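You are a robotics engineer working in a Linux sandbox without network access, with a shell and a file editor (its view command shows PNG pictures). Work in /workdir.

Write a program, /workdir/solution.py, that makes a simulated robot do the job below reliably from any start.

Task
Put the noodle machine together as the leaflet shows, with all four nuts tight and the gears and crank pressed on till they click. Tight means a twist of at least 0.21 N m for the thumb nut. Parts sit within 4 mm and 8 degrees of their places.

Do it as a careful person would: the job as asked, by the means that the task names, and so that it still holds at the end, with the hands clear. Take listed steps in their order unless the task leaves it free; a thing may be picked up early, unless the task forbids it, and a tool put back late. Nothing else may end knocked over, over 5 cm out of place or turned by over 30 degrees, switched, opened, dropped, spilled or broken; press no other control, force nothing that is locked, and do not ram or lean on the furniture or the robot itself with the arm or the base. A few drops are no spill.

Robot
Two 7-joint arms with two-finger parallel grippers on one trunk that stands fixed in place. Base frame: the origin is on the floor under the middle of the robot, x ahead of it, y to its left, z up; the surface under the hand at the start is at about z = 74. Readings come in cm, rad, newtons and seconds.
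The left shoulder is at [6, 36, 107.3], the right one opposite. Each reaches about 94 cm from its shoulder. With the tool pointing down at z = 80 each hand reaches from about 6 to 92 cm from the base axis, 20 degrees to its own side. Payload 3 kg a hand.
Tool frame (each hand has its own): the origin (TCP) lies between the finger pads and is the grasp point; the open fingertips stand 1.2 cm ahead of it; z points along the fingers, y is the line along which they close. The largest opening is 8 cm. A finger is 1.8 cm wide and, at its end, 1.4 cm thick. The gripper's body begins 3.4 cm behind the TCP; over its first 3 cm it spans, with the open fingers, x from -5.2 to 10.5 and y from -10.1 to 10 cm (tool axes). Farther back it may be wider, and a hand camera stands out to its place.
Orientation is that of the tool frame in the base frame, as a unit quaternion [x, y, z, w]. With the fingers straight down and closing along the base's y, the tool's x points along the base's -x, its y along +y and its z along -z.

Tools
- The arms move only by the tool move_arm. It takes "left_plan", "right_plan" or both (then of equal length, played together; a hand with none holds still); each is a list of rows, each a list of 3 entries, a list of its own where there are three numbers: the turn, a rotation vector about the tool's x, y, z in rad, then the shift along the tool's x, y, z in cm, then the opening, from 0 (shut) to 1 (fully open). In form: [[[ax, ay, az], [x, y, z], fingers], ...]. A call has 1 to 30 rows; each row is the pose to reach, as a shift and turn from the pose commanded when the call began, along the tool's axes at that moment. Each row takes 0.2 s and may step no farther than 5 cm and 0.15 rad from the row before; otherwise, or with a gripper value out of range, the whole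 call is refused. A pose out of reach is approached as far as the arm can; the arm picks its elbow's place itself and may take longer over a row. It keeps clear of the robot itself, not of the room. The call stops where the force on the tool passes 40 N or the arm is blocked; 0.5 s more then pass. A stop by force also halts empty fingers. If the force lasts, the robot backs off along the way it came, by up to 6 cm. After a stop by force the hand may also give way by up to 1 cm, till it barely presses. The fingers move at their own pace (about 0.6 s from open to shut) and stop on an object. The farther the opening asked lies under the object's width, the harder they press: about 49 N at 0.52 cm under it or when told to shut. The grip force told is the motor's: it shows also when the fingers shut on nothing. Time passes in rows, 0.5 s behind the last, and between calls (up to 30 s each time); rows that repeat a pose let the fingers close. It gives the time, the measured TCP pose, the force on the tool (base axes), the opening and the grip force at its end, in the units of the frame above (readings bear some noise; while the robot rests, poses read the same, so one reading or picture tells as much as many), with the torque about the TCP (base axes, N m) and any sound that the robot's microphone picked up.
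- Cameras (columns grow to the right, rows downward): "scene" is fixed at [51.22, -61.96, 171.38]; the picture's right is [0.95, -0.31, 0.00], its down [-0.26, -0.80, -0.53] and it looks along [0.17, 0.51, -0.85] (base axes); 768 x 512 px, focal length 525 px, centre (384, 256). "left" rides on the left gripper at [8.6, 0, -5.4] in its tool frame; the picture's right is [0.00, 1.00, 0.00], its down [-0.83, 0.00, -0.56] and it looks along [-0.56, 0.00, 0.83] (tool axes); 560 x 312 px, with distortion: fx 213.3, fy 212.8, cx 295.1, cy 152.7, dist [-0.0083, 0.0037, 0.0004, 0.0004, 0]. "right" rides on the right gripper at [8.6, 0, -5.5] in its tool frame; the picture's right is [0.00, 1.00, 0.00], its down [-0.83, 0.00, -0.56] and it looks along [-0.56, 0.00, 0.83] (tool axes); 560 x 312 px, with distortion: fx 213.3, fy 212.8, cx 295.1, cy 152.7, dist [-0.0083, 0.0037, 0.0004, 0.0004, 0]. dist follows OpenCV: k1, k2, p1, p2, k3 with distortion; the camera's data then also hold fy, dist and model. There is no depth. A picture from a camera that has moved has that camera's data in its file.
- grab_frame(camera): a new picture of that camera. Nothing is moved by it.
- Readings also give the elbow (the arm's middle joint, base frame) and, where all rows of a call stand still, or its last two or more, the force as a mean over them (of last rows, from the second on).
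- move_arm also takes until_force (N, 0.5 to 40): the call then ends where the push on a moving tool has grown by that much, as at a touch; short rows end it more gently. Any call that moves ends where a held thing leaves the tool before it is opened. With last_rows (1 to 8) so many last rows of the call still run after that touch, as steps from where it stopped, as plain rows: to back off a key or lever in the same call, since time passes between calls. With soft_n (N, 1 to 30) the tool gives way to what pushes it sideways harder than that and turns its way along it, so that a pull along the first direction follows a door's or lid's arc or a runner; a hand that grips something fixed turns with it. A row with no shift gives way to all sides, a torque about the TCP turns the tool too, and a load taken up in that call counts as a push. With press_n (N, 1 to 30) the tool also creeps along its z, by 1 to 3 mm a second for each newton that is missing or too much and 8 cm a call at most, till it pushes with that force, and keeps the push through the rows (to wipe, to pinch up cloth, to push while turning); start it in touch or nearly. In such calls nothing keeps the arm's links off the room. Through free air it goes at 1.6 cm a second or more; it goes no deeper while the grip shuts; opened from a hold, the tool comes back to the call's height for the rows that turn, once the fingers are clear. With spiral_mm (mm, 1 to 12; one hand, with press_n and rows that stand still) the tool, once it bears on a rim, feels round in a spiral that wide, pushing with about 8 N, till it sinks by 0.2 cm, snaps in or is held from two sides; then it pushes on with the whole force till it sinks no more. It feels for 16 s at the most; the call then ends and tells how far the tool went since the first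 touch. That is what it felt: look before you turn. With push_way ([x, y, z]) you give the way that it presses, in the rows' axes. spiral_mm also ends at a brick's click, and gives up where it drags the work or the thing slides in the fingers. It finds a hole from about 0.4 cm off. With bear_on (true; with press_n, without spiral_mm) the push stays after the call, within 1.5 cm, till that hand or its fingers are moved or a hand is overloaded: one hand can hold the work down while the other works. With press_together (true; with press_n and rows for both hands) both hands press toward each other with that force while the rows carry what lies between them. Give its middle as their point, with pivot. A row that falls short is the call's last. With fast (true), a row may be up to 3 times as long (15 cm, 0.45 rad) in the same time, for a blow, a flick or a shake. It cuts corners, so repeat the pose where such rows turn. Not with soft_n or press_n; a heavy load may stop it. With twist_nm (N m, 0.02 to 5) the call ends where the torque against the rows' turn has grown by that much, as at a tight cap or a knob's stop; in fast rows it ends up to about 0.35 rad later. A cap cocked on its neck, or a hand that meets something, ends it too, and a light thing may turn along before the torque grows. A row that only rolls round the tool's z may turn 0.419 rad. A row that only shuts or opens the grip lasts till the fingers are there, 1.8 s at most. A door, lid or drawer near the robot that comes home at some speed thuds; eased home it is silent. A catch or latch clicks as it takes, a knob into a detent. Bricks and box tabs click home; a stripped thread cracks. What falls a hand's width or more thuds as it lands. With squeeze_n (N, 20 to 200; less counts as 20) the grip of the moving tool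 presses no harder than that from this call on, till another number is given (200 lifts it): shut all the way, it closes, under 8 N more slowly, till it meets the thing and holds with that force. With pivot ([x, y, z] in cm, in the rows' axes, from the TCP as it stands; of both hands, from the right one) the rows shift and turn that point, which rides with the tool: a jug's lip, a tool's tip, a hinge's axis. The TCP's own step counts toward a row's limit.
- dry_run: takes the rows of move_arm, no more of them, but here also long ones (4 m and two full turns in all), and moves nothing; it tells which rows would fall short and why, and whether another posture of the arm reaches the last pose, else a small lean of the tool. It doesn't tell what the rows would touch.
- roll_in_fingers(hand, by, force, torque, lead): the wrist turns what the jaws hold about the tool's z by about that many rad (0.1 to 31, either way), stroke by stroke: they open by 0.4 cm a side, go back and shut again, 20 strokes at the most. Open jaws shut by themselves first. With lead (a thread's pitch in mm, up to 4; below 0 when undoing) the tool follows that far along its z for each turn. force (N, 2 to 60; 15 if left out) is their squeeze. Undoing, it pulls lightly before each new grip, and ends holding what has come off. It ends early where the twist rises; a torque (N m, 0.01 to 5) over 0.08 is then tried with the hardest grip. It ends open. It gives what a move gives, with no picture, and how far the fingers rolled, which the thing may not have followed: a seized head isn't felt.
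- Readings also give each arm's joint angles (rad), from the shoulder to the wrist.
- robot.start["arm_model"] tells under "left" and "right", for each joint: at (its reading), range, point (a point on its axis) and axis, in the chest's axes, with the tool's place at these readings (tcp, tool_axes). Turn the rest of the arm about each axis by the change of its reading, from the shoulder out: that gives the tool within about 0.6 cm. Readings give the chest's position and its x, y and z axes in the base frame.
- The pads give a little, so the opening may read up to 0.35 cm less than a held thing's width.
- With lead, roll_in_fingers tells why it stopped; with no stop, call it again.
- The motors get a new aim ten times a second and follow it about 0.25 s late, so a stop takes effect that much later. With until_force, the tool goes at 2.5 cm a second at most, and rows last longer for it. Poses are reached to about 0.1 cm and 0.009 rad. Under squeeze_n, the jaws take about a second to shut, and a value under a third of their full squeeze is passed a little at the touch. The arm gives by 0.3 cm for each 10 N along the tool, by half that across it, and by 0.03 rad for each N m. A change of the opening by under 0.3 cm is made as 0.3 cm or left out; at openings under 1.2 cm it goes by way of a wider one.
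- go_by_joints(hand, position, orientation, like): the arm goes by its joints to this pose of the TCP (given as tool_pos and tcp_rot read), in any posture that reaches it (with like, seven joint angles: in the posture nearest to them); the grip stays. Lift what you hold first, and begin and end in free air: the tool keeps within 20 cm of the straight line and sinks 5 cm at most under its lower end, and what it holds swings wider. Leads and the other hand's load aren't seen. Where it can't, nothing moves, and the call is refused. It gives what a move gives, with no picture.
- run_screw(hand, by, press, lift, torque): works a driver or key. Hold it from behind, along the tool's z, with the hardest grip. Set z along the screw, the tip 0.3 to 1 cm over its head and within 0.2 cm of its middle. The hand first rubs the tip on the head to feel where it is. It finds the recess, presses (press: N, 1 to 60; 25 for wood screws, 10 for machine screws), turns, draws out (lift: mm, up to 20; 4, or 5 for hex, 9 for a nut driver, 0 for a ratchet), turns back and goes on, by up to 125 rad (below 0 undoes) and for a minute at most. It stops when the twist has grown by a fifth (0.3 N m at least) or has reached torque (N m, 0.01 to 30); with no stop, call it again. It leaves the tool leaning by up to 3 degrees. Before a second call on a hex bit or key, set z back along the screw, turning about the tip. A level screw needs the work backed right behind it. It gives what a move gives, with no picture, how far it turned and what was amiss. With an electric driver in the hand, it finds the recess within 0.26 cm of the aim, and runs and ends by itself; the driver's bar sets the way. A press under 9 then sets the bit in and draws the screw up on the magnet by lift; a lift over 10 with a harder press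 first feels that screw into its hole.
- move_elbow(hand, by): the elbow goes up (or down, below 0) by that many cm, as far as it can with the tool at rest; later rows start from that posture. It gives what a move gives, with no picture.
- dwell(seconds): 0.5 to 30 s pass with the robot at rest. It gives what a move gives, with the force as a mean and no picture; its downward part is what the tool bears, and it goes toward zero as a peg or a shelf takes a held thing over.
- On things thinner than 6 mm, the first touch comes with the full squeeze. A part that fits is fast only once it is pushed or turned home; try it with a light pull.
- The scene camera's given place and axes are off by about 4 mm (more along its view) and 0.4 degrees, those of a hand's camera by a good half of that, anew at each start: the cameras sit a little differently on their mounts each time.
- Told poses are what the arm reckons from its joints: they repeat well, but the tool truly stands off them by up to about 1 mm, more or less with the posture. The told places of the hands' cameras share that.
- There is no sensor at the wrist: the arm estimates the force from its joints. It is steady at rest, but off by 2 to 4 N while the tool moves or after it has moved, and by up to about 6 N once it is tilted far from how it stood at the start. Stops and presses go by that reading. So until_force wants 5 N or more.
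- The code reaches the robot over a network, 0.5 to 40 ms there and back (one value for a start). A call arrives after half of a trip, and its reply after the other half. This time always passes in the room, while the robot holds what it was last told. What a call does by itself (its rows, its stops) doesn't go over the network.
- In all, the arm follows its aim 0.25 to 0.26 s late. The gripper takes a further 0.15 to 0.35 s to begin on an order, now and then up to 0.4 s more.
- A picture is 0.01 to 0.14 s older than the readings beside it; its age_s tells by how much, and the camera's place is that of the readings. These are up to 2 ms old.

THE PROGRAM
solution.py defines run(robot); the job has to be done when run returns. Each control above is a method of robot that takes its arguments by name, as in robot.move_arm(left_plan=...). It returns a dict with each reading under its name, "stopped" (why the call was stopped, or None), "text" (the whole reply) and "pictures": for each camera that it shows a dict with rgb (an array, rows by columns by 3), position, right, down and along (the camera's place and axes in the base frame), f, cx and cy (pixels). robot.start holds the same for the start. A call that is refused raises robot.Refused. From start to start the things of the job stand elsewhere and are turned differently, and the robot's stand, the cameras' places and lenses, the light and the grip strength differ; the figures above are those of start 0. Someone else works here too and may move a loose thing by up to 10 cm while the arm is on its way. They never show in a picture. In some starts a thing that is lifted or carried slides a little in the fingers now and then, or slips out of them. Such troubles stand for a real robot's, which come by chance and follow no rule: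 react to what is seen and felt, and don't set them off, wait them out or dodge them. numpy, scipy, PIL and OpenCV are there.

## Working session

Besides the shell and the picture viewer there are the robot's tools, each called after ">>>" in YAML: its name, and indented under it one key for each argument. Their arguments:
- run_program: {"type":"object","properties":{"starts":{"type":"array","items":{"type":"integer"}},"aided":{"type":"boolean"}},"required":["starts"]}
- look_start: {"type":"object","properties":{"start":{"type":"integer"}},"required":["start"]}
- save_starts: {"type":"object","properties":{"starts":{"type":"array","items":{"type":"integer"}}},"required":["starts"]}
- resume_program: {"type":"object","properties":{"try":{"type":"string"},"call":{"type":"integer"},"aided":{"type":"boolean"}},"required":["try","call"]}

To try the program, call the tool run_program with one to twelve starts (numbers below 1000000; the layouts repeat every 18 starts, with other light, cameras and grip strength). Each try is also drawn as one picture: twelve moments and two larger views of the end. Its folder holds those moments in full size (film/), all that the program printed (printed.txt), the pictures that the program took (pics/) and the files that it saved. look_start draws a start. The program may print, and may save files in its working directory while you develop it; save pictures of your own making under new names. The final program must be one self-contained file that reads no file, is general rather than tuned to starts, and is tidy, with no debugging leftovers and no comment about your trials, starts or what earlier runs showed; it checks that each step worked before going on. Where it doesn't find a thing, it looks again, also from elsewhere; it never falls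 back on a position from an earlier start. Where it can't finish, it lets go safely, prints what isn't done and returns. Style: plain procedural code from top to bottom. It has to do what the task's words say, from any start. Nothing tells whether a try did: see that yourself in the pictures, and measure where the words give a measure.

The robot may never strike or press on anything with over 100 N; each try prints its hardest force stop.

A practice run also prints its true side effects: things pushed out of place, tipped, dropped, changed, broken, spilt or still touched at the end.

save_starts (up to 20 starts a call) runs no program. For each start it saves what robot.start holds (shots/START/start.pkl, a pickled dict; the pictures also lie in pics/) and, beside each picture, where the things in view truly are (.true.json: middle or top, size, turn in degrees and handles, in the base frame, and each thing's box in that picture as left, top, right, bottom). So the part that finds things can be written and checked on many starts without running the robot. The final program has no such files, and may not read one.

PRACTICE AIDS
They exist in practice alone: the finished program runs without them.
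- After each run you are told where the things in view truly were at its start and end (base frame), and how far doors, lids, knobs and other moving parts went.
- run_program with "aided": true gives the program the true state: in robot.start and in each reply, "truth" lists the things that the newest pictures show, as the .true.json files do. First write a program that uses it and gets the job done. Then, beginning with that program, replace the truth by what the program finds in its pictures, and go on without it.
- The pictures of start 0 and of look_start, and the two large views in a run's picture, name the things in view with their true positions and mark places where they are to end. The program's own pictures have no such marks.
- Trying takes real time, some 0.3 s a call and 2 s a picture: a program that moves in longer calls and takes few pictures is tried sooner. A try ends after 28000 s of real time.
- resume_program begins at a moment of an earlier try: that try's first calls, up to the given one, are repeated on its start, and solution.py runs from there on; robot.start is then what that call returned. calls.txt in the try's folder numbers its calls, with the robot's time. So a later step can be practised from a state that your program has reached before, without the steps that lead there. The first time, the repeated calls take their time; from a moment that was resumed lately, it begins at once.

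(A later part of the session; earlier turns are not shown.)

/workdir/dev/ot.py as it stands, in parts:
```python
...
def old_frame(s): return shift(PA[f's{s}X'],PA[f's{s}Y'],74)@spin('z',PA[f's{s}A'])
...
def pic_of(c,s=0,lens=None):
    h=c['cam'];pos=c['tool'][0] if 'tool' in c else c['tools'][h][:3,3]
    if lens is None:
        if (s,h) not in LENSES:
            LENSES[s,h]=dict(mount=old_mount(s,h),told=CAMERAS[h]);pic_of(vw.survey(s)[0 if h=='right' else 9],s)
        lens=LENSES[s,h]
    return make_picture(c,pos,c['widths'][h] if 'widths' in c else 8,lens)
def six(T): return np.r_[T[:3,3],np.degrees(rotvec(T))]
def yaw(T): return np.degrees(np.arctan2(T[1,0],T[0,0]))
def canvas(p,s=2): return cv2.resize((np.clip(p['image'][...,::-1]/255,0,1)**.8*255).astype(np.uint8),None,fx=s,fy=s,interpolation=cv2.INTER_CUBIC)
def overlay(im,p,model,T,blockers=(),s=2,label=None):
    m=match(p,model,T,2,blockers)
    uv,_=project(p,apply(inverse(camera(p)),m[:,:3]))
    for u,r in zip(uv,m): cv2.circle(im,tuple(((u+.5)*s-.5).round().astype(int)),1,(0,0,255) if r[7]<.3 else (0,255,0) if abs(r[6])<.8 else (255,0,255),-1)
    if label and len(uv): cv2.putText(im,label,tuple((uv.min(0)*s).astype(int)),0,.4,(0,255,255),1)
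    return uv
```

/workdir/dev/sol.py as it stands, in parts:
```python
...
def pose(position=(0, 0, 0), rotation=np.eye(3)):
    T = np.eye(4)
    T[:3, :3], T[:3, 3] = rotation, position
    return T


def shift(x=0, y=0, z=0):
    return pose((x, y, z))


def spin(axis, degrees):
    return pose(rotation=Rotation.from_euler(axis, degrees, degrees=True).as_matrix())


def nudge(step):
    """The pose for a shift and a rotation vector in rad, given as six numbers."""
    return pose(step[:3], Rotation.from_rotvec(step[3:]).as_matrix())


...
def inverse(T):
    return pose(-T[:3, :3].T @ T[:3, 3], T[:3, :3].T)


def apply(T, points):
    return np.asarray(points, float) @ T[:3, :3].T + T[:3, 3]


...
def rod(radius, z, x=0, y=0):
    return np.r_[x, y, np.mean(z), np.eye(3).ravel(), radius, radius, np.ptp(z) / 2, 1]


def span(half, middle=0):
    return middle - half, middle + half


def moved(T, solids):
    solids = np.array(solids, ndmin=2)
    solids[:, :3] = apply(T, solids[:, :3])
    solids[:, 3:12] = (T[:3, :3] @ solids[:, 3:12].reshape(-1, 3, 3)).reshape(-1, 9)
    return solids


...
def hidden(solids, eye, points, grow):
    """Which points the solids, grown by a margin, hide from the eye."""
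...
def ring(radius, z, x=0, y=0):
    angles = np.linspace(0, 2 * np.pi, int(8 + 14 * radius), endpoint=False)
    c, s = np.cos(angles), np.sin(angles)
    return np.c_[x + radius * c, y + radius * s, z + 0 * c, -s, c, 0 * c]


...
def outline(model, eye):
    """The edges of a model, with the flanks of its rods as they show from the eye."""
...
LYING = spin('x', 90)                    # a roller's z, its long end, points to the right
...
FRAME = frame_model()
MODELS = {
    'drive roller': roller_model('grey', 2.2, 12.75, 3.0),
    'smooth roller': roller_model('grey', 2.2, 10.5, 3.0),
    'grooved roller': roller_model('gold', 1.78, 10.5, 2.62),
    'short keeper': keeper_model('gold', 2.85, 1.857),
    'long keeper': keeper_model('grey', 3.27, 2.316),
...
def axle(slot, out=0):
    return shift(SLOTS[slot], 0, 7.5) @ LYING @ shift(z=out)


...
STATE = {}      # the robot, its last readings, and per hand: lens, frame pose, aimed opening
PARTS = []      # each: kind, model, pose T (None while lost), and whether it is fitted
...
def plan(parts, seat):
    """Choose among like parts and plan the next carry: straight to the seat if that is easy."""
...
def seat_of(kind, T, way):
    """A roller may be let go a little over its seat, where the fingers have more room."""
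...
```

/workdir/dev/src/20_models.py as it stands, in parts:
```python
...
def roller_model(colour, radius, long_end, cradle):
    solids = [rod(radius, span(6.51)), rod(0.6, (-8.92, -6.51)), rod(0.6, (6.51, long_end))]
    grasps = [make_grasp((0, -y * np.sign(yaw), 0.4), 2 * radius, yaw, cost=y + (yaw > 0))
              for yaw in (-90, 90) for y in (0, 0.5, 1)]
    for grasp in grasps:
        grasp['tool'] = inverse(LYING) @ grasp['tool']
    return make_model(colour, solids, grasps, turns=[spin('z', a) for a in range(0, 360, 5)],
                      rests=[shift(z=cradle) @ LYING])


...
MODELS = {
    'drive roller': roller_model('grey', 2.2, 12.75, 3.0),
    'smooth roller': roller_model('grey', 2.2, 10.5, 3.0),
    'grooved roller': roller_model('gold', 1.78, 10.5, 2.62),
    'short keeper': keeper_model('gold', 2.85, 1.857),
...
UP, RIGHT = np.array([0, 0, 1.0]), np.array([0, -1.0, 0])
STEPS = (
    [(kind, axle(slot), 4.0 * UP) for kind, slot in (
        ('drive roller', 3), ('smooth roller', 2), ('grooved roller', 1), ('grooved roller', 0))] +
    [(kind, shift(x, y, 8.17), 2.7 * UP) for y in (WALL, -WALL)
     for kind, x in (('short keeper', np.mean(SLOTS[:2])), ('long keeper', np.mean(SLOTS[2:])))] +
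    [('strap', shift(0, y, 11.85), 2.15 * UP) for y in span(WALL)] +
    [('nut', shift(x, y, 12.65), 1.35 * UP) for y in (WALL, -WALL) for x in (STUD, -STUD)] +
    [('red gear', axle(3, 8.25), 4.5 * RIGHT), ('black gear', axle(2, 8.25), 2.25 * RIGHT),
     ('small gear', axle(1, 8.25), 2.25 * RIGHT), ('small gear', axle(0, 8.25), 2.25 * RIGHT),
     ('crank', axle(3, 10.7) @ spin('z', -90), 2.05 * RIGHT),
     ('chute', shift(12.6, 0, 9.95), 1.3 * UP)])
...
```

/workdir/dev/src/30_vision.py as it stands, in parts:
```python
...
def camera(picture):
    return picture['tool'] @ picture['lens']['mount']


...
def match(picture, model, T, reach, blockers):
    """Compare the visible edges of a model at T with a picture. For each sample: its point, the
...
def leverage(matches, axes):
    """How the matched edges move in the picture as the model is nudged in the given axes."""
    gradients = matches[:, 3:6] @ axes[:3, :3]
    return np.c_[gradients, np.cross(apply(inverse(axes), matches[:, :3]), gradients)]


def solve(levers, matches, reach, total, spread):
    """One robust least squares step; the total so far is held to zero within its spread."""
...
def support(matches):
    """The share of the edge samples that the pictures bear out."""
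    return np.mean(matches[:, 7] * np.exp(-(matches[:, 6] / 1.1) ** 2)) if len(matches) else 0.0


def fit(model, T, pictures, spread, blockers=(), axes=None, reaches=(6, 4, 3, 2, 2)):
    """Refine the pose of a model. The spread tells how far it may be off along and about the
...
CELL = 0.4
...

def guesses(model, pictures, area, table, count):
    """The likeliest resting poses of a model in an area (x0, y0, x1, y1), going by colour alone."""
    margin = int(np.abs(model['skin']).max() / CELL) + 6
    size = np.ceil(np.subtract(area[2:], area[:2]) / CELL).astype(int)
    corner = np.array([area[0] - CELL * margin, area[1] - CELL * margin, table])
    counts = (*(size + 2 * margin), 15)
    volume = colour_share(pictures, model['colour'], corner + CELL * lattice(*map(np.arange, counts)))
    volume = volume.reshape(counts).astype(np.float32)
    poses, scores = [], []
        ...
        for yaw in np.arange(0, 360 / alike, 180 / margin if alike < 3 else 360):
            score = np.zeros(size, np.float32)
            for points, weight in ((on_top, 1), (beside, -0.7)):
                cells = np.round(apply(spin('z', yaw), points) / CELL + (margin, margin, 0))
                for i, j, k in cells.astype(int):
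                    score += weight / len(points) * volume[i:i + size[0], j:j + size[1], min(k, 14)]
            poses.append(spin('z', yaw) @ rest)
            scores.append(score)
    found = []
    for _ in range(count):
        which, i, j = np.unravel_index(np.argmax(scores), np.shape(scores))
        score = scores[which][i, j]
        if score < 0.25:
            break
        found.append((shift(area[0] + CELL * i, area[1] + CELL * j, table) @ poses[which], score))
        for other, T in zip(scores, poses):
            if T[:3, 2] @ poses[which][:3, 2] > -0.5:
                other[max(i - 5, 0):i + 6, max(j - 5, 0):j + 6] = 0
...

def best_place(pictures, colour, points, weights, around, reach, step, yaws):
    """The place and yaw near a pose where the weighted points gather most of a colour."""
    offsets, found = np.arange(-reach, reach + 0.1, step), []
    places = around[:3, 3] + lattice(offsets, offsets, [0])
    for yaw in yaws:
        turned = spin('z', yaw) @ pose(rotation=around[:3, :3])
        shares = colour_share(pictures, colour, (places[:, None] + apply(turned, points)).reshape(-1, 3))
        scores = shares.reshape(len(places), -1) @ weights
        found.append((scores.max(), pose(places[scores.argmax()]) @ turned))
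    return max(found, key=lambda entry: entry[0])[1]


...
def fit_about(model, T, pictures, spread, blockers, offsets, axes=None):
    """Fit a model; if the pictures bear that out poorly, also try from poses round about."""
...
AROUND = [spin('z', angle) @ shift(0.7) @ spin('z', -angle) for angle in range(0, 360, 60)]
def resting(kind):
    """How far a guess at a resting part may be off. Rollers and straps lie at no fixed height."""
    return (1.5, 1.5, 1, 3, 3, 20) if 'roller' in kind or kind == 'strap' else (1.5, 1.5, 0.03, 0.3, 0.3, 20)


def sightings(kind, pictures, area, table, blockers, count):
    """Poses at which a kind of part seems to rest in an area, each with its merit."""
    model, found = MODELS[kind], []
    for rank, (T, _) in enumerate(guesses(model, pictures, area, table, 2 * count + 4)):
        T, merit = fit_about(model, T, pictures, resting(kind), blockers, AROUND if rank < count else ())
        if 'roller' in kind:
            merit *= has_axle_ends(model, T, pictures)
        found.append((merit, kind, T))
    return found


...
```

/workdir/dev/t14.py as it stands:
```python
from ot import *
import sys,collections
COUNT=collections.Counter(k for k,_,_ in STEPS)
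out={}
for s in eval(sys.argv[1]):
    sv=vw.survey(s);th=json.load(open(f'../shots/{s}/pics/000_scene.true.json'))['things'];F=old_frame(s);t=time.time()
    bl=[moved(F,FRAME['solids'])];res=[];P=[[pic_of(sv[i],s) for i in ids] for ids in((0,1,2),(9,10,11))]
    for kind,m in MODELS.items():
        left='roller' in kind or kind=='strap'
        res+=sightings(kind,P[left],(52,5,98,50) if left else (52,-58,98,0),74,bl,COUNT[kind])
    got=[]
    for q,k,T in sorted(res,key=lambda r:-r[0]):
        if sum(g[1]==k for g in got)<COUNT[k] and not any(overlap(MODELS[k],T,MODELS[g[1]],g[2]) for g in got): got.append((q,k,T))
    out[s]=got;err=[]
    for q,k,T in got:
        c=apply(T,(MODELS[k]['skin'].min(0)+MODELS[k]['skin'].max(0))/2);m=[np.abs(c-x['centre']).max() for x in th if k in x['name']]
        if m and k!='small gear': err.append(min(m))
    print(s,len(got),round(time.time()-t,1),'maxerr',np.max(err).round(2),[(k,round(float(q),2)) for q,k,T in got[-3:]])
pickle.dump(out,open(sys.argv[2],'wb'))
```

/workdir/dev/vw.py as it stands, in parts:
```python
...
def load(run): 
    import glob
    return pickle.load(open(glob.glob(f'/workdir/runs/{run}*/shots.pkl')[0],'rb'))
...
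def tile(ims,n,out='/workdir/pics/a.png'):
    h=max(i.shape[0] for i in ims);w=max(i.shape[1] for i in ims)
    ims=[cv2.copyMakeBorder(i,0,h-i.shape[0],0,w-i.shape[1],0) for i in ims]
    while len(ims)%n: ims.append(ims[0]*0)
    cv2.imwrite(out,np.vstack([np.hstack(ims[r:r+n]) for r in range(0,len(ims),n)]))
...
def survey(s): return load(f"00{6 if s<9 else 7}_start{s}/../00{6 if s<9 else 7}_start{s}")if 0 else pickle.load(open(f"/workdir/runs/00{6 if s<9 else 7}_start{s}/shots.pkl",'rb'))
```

View /workdir/pics/a.png

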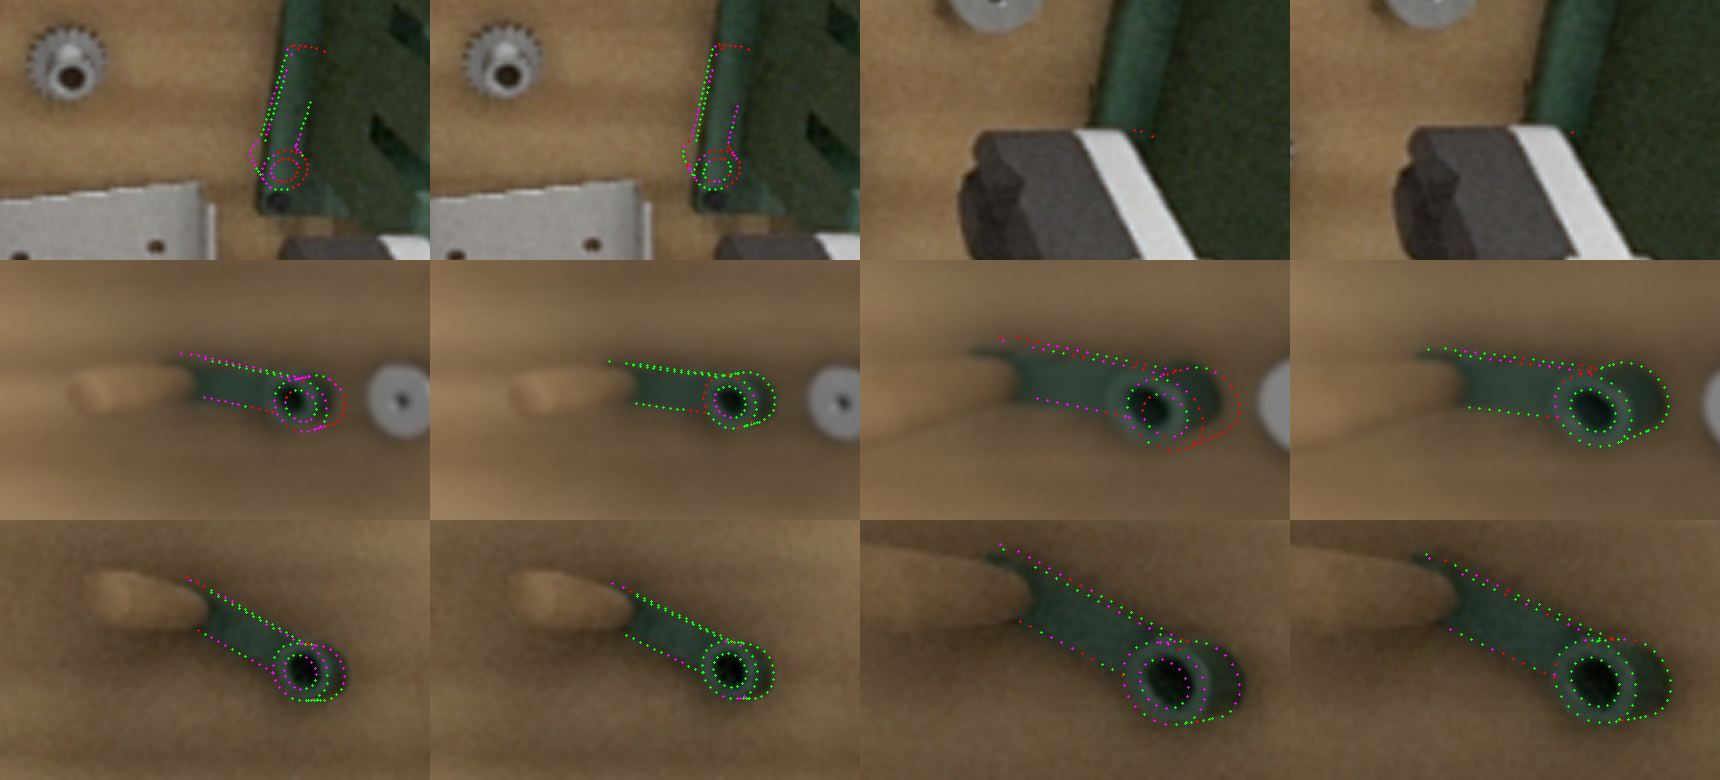

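```bash
cd /workdir/dev && python3 - <<'E'
p='src/30_vision.py';s=open(p).read()
s=s.replace("def guesses(model, pictures, area, table, count):","def guesses(model, pictures, area, table, blockers, count):")
a=s.index("    found = []\n    for _ in range(count):");b=s.index("def best_place")
s=s[:a]+'''    scores, ups, found = np.array(scores), np.array(poses)[:, :3, 2], []
    blockers = np.vstack(blockers)
    while len(found) < count and scores.max() > 0.3:
        which, i, j = np.unravel_index(scores.argmax(), scores.shape)
        T = shift(area[0] + CELL * i, area[1] + CELL * j, table) @ poses[which]
        points = apply(T, model['skin'][::len(model['skin']) // 30])
        if any(hidden(blockers, camera(picture)[:3, 3], points, 0.3).mean() < 0.5 for picture in pictures):
            found.append((T, scores[which, i, j]))
        scores[ups @ ups[which] > -0.5, max(i - 5, 0):i + 6, max(j - 5, 0):j + 6] = 0
    return found


'''+s[b:]
s=s.replace('''    for rank, (T, _) in enumerate(guesses(model, pictures, area, table, 2 * count + 4)):
        T, merit = fit_about(model, T, pictures, resting(kind), blockers, AROUND if rank < count else ())
''','''    likely = guesses(model, pictures, area, table, blockers, 2 * count + 3)
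    for T, score in likely:
        offsets = AROUND if score > 0.88 * likely[:count][-1][1] else ()
        T, merit = fit_about(model, T, pictures, resting(kind), blockers, offsets)
''')
open(p,'w').write(s)
E
cat src/[0-9]*.py > sol.py; cat > t15.py <<'E'
from ot import *
ims=[];sh=vw.load('013_start0')
for k,i,T in(('grooved roller',12,shift(58.08,28.79,76.62)@spin('z',4)@LYING),('grooved roller',8,shift(64.88,29.25,76.62)@spin('z',4)@LYING),('smooth roller',4,shift(71.65,29.69,77)@spin('z',4)@LYING),('grooved roller',15,old_frame(0)@axle(0))):
    p=pic_of(sh[i]);m=MODELS[k];T2,q=fit(m,T,[p],resting(k));print(six(inverse(T)@T2),q)
    im=canvas(p,3);uv=overlay(im,p,m,T,s=3);ims.append(im[:700,400:1300])
vw.tile(ims,2)
E
python3 t15.py
```

```text
[-0.02 -0.11  0.15  0.   -0.23  0.  ] 0.6780097736657728
[-0.04 -0.12  0.11 -0.49 -0.21  0.  ] 0.6729598910229884
[-0.01 -0.01 -0.02  0.27 -0.22 -0.  ] 0.7305872462003732
[ 0.11 -0.49  0.03 -0.46  0.13  0.  ] 0.5669437322981371
```

View /workdir/pics/a.png

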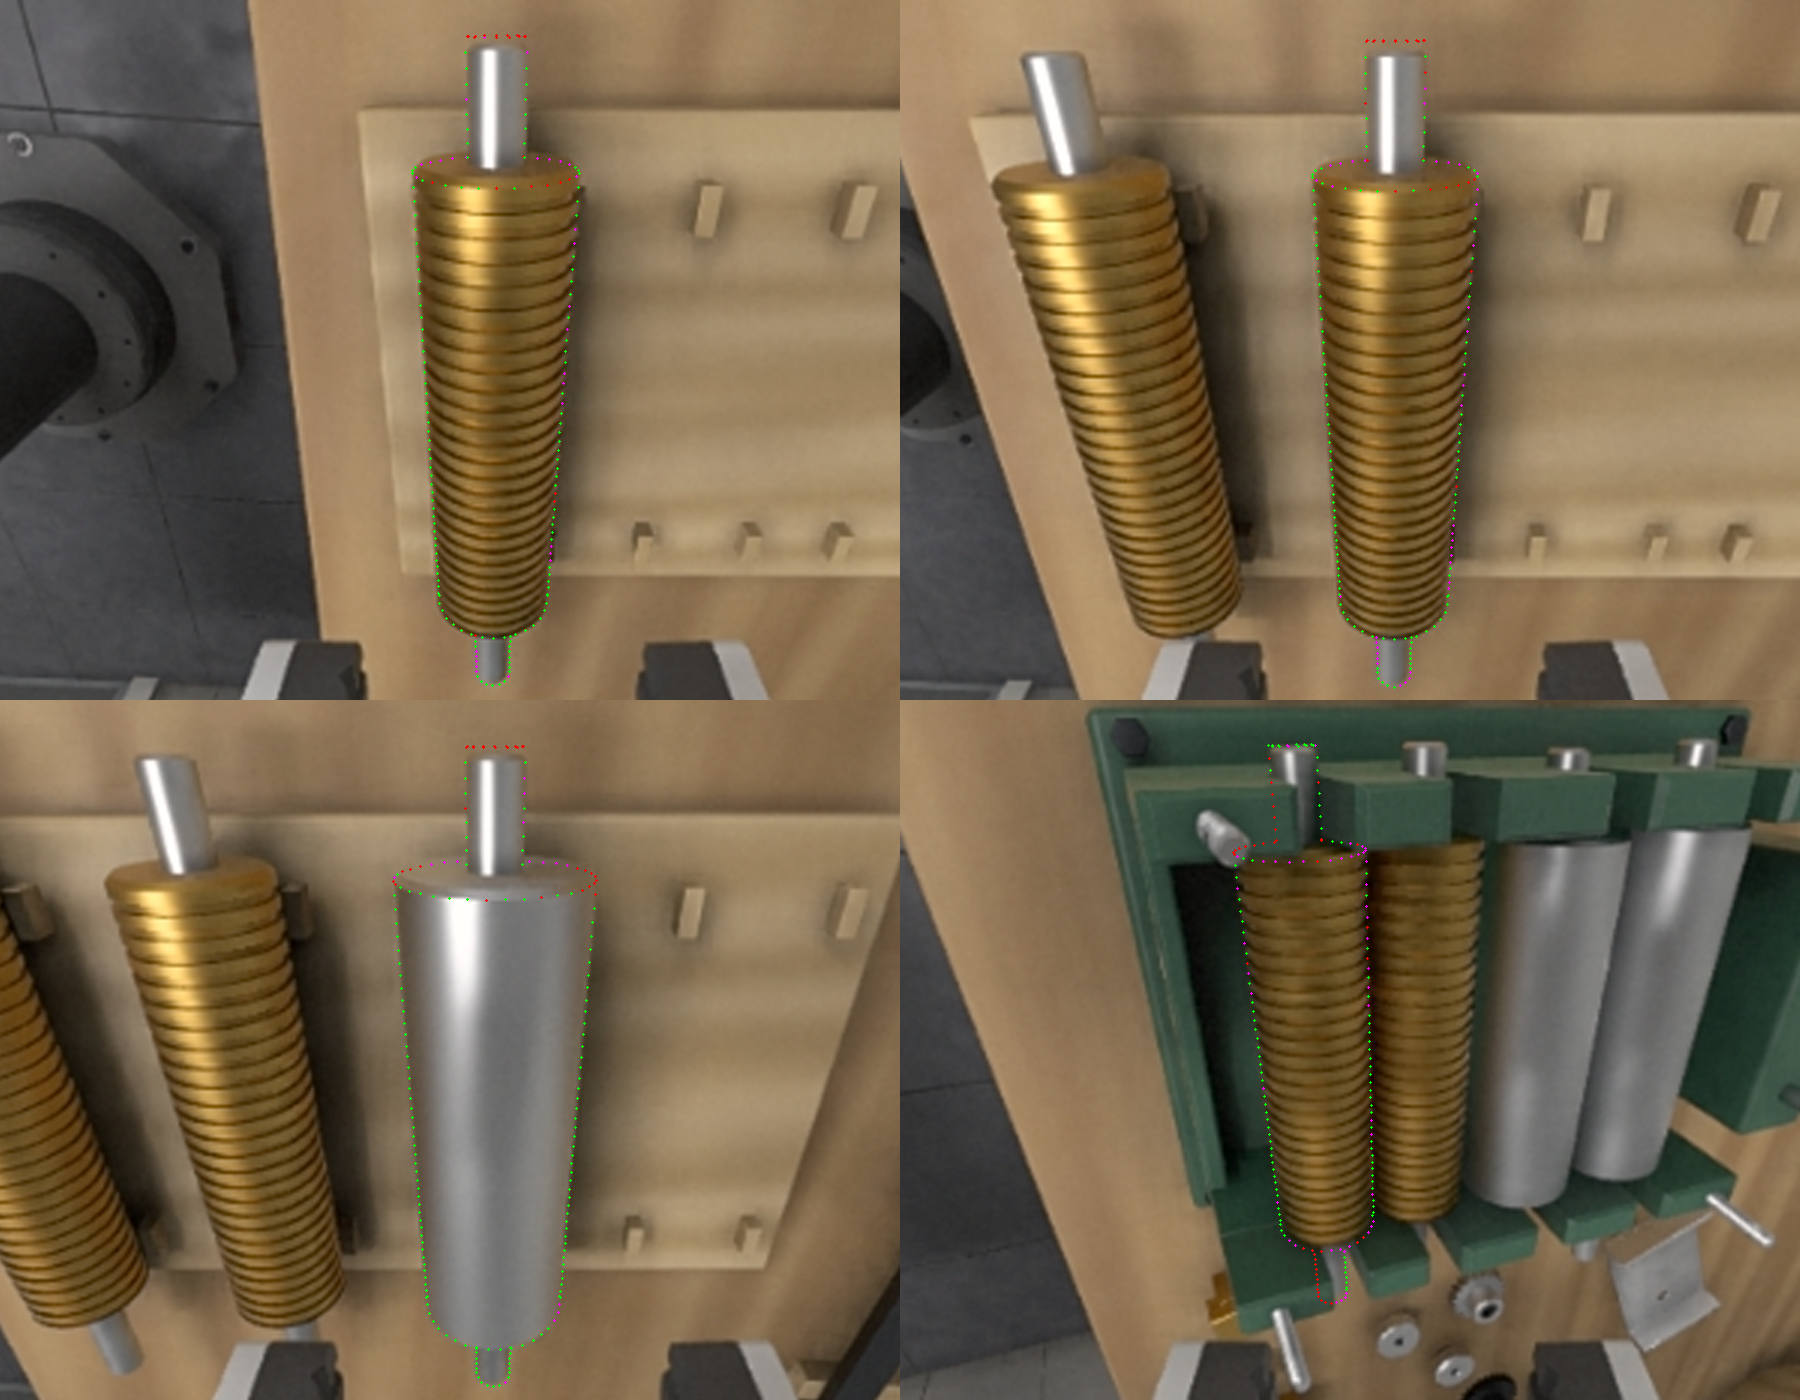

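```bash
cd /workdir/dev && cat > dimfit.py <<'E'
from ot import *
from scipy.spatial import cKDTree
def dimfit(build,P,items,sig=.3,reaches=(4,3,3,2,2,1.5,1.5)):
    """items: dicts pics,T,spread,(axes),(bl)"""
    keys=list(P);P=dict(P);P0=dict(P);n=len(keys)
    for it in items: it['axes']=it.get('axes',pose(it['T'][:3,3]));it['start']=inverse(it['axes'])@it['T']
    tot=np.zeros(n+6*len(items));spread=np.concatenate([np.full(n,sig)]+[np.r_[it['spread'][:3],np.radians(it['spread'][3:])]/3 for it in items])
    for reach in reaches:
        m=build(P);ms=[build({**P,k:P[k]+1e-5}) for k in keys];L=[];M=[]
        for j,it in enumerate(items):
            A=it['axes']@nudge(tot[n+6*j:n+6*j+6]);T=it['T']=A@it['start'];it['q']=[]
            for p in it['pics']:
                mt=match(p,m,T,reach,it.get('bl',()))
                if not len(mt): continue
                eye=apply(inverse(T),camera(p)[:3,3]);e=outline(m,eye)[:,:3];ix=cKDTree(apply(T,e)).query(mt[:,:3])[1]
                J=np.zeros((len(mt),len(tot)))
                for i,m2 in enumerate(ms):
                    e2=outline(m2,eye)[:,:3]
                    if len(e2)==len(e): J[:,i]=(((e2-e)[ix]@T[:3,:3].T)*mt[:,3:6]).sum(1)/1e-5
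                J[:,n+6*j:n+6*j+6]=leverage(mt,A);L.append(J);M.append(mt);it['q'].append(round(support(mt),2))
        tot+=solve(np.vstack(L),np.vstack(M),reach,tot,spread)
        for i,k in enumerate(keys): P[k]=P0[k]+tot[i]
    print({k:round(float(v),3) for k,v in P.items()},'support',support(np.vstack(M)).round(3))
    return P
LAY={**pickle.load(open('lay0.pkl','rb')),**pickle.load(open('lay1.pkl','rb'))}
E
python3 t14.py "range(9)" lay0.pkl > o1.txt & python3 t14.py "range(9,18)" lay1.pkl >o2.txt; wait; cat o1.txt o2.txt
cat > t16.py <<'E'
from dimfit import *
def build(P):
    so=np.array([rod(P['R'],span(P['L']-.15)),rod(P['r'],(-P['a']+.1,-P['L']-.1)),rod(P['r'],(P['L']+.1,P['b']-.1))])
    e=np.vstack([ring(P['Rr'],z) for z in span(P['L'])]+[ring(P['rr'],-P['a']),ring(P['rr'],P['b'])])
    return dict(edges=e,rods=so,solids=np.array([rod(P['R'],span(P['L']-.1)),rod(P['Rr'],span(P['L'])),rod(P['rr'],(-P['a'],P['b']))]))
sh=vw.load('013_start0');c5=vw.load('005')
for k,R,b,z,pre in(('grooved roller',1.78,10.7,2.6,[8,12]),('smooth roller',2.2,10.7,3,[4]),('drive roller',2.2,12.9,3,[0])):
    items=[]
    for s in(0,1,3,5,7,9,14,16):
        pics=[pic_of(vw.survey(s)[i],s) for i in(9,10,11,13,15,16)]
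        if s==0: pics+=[pic_of(sh[i]) for i in pre[:1]]+[pic_of(c5[i]) for i in range(17,22)]
        for q,kk,T in LAY[s]:
            if kk==k:
                T=shift(T[0,3],T[1,3],74+z)@spin('z',yaw(T))@LYING;items.append(dict(pics=pics,T=T,spread=(1,1,.3,.1,.1,5),bl=[moved(old_frame(s),FRAME['solids'])]))
    dimfit(build,dict(R=R,Rr=R-.05,L=6.55,r=.6,rr=.55,a=8.7,b=b),items);print(np.array([it['T'][2,3] for it in items]))
E
python3 t16.py
```

```text
0 20 27.8 maxerr 0.35 [('nut', 0.7), ('grooved roller', 0.69), ('drive roller', 0.64)]
1 20 30.6 maxerr 0.33 [('grooved roller', 0.69), ('black gear', 0.68), ('drive roller', 0.62)]
2 20 28.6 maxerr 0.27 [('smooth roller', 0.64), ('grooved roller', 0.62), ('drive roller', 0.54)]
3 20 31.2 maxerr 0.39 [('smooth roller', 0.64), ('grooved roller', 0.62), ('drive roller', 0.51)]
4 20 30.3 maxerr 0.34 [('black gear', 0.65), ('grooved roller', 0.65), ('drive roller', 0.59)]
5 20 24.2 maxerr 0.39 [('grooved roller', 0.71), ('drive roller', 0.64), ('black gear', 0.64)]
6 20 28.3 maxerr 0.38 [('drive roller', 0.62), ('black gear', 0.62), ('short keeper', 0.6)]
7 20 28.8 maxerr 0.24 [('smooth roller', 0.65), ('black gear', 0.61), ('drive roller', 0.59)]
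8 20 29.6 maxerr 0.21 [('smooth roller', 0.57), ('grooved roller', 0.56), ('drive roller', 0.5)]
9 20 27.5 maxerr 0.3 [('short keeper', 0.66), ('black gear', 0.64), ('grooved roller', 0.63)]
10 20 28.5 maxerr 0.9 [('drive roller', 0.61), ('grooved roller', 0.6), ('smooth roller', 0.58)]
11 20 27.7 maxerr 0.24 [('smooth roller', 0.65), ('grooved roller', 0.6), ('drive roller', 0.56)]
12 20 29.7 maxerr 0.37 [('black gear', 0.58), ('drive roller', 0.57), ('crank', 0.52)]
13 20 30.5 maxerr 0.49 [('nut', 0.65), ('black gear', 0.61), ('drive roller', 0.56)]
14 20 28.5 maxerr 0.41 [('black gear', 0.69), ('smooth roller', 0.69), ('drive roller', 0.65)]
15 20 27.8 maxerr 0.26 [('drive roller', 0.67), ('black gear', 0.65), ('crank', 0.58)]
16 20 32.8 maxerr 0.37 [('grooved roller', 0.6), ('smooth roller', 0.58), ('drive roller', 0.53)]
17 20 27.9 maxerr 0.31 [('grooved roller', 0.64), ('smooth roller', 0.58), ('drive roller', 0.5)]
{'R': 1.763, 'Rr': 1.781, 'L': 6.533, 'r': 0.583, 'rr': 0.573, 'a': 8.667, 'b': 10.474} support 0.717
[76.7  76.64 76.6  76.58 76.61 76.62 76.66 76.62 76.65 76.58 76.62 76.6  76.59 76.57 76.59 76.61]
{'R': 2.195, 'Rr': 2.174, 'L': 6.518, 'r': 0.59, 'rr': 0.569, 'a': 8.702, 'b': 10.424} support 0.679
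[77.02 77.06 77.01 77.07 77.03 77.04 76.99 76.99]
{'R': 2.191, 'Rr': 2.166, 'L': 6.522, 'r': 0.59, 'rr': 0.376, 'a': 8.762, 'b': 12.675} support 0.614
[77.02 77.07 77.03 77.07 77.06 77.05 77.03 77.  ]
```

```bash
cd /workdir/dev && python3 - <<'E'
p='src/20_models.py';s=open(p).read()
s=s.replace("[rod(radius, span(6.51)), rod(0.6, (-8.92, -6.51)), rod(0.6, (6.51, long_end))]","[rod(radius, span(6.52)), rod(0.585, (-8.68, -6.52)), rod(0.585, (6.52, long_end))]")
s=s.replace("roller_model('grey', 2.2, 12.75, 3.0)","roller_model('grey', 2.19, 12.75, 3.0)").replace("roller_model('grey', 2.2, 10.5, 3.0)","roller_model('grey', 2.19, 10.5, 3.0)").replace("roller_model('gold', 1.78, 10.5, 2.62)","roller_model('gold', 1.77, 10.5, 2.6)")
s=s.replace("4.5 * RIGHT","4.65 * RIGHT").replace("2.25 * RIGHT","2.45 * RIGHT").replace("2.05 * RIGHT","2.2 * RIGHT")
open(p,'w').write(s)
E
cat src/[0-9]*.py > sol.py; cat > t17.py <<'E'
from ot import *
import sys,sol
LAY={**pickle.load(open('lay0.pkl','rb')),**pickle.load(open('lay1.pkl','rb'))}
def lean(T): return round(np.degrees(np.arccos(-T[2,2])))
for s in eval(sys.argv[1]):
    STATE.update(frame=old_frame(s),hand='left');PARTS[:]=[dict(kind=k,model=MODELS[k],T=T if 'roller' not in k else pose(T[:3,3])@spin('z',yaw(T))@LYING,fitted=False) for q,k,T in LAY[s]]
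    pts=np.vstack([p['T'][:2,3] for p in PARTS if 'roller' not in p['kind'] and p['kind']!='strap']+[apply(STATE['frame'],[(x,y,0) for x in(-11.5,15) for y in(-9.8,9.8)])[:,:2]])
    STATE['bare']=cv2.convexHull(pts.astype(np.float32));out=[];t0=time.time()
    for kind,T,way in STEPS:
        for it in range(3):
            t=time.time();seat=seat_of(kind,T,way);parts=[p for p in PARTS if p['kind']==kind and not p['fitted']]
            if kind=='strap':
                if len(parts)==1: parts[0]['T']=near
                else: parts=[min(parts,key=lambda p:p['T'][0,3])];near=parts[0]['T']
            b=plan(parts,seat)
            if b is None: out.append(f'{kind}: NONE at {[p["T"][:2,3] for p in parts]}');parts[0].update(T=seat['T'],fitted=True);break
            i=[j for j,g in enumerate(b['part']['model']['grasps']) if g is b['grasp']][0];c,P=b['goal'][b['hand'],i];STATE['hand']=b['hand']
            G=b['grasp']['tool'];d=(P@inverse(G))[2,3]-b['goal']['T'][2,3]
            out.append(f"{kind[:6]}{'>' if 'spare' in b['goal'] else ''} {b['hand'][0]} {b['cost']:.1f} L{lean(b['tool'])}/{lean(P)}"+(f' d{d:.2f} o{G[2,3]:.1f}' if 'roller' in kind else '')+(f" {b['part']['T'][:2,3].round()}{b['goal']['T'][:2,3].round()}" if 'spare' in b['goal'] else '')+(f' {time.time()-t:.0f}s' if time.time()-t>3 else ''))
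            b['part']['T']=b['goal']['T']
            if 'spare' not in b['goal']: b['part']['fitted']=True;break
    print(s,round(time.time()-t0),'; '.join(out),flush=True)
E
timeout 550 python3 t17.py "[0,1]" & timeout 550 python3 t17.py "[10,5]"; wait
```

```text
10 62 drive  l 0.2 L0/10 d0.00 o0.0; smooth l 2.0 L0/35 d0.75 o0.0 4s; groove l 2.1 L0/30 d1.25 o0.0 11s; groove l 2.2 L0/65 d0.75 o0.0 6s; short  l 0.3 L0/0; long k l 1.1 L0/0; short > r 3.5 L30/30 [59. -7.][ 58. -10.] 13s; short  r 0.2 L0/0; long k r 1.4 L0/0; strap: NONE at [array([89.68, 35.95])]; strap: NONE at [array([89.68, 35.95])]; nut l 1.0 L0/0; nut r 0.3 L0/0; nut: NONE at [array([ 64.48, -26.22]), array([ 68.74, -33.9 ])]; nut r 0.0 L0/0; red ge r 1.4 L10/81; black  r 1.4 L10/81; small  r 1.4 L10/81; small  r 4.1 L30/69; crank: NONE at [array([ 60.53, -33.79])]; chute r 4.9 L24/24/workdir/dev/t17.py:4: RuntimeWarning: invalid value encountered in arccos
  def lean(T): return round(np.degrees(np.arccos(-T[2,2])))
Traceback (most recent call last):
  File "/workdir/dev/t17.py", line 19, in <module>
    out.append(f"{kind[:6]}{'>' if 'spare' in b['goal'] else ''} {b['hand'][0]} {b['cost']:.1f} L{lean(b['tool'])}/{lean(P)}"+(f' d{d:.2f} o{G[2,3]:.1f}' if 'roller' in kind else '')+(f" {b['part']['T'][:2,3].round()}{b['goal']['T'][:2,3].round()}" if 'spare' in b['goal'] else '')+(f' {time.time()-t:.0f}s' if time.time()-t>3 else ''))
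                                                                                                  ~~~~^^^^^^^^^^^
  File "/workdir/dev/t17.py", line 4, in lean
    def lean(T): return round(np.degrees(np.arccos(-T[2,2])))
                        ~~~~~^^^^^^^^^^^^^^^^^^^^^^^^^^^^^^^^
ValueError: cannot convert float NaN to integer
/workdir/dev/t17.py:4: RuntimeWarning: invalid value encountered in arccos
  def lean(T): return round(np.degrees(np.arccos(-T[2,2])))
Traceback (most recent call last):
  File "/workdir/dev/t17.py", line 19, in <module>
    out.append(f"{kind[:6]}{'>' if 'spare' in b['goal'] else ''} {b['hand'][0]} {b['cost']:.1f} L{lean(b['tool'])}/{lean(P)}"+(f' d{d:.2f} o{G[2,3]:.1f}' if 'roller' in kind else '')+(f" {b['part']['T'][:2,3].round()}{b['goal']['T'][:2,3].round()}" if 'spare' in b['goal'] else '')+(f' {time.time()-t:.0f}s' if time.time()-t>3 else ''))
                                                                                                  ~~~~^^^^^^^^^^^
  File "/workdir/dev/t17.py", line 4, in lean
    def lean(T): return round(np.degrees(np.arccos(-T[2,2])))
                        ~~~~~^^^^^^^^^^^^^^^^^^^^^^^^^^^^^^^^
ValueError: cannot convert float NaN to integer
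```

```bash
cd /workdir; ls dev dev/src; cat dev/build.sh
```

```text
dev:
P005.pkl
Pall_cam.pkl
Pall_tool.pkl
build.sh
det.pkl
dimfit.py
e1.py
e2.py
e3.py
e4.py
e5.py
f_all.py
f_all2.py
f_frame.py
f_parts.py
fitdim.py
geo.py
kin.py
lay0.pkl
lay1.pkl
leaf.py
leaf2.py
lib0.py
lib1.py
m1.py
m12.py
m2.py
m3.py
m4.py
m5.py
m6.py
o1.txt
o2.txt
ot.py
sol.py
src
t1.py
t10.py
t11.py
t12.py
t13.py
t14.py
t15.py
t16.py
t17.py
t2.py
t3.py
t4.py
t5.py
t6.py
t7.py
t8.py
t9.py
vw.py

dev/src:
10_geometry.py
20_models.py
30_vision.py
40_planning.py
#!/bin/sh
cd /workdir/dev && cat src/[0-9]*.py > sol.py && cat sol.py "$@" > ../solution.py
```

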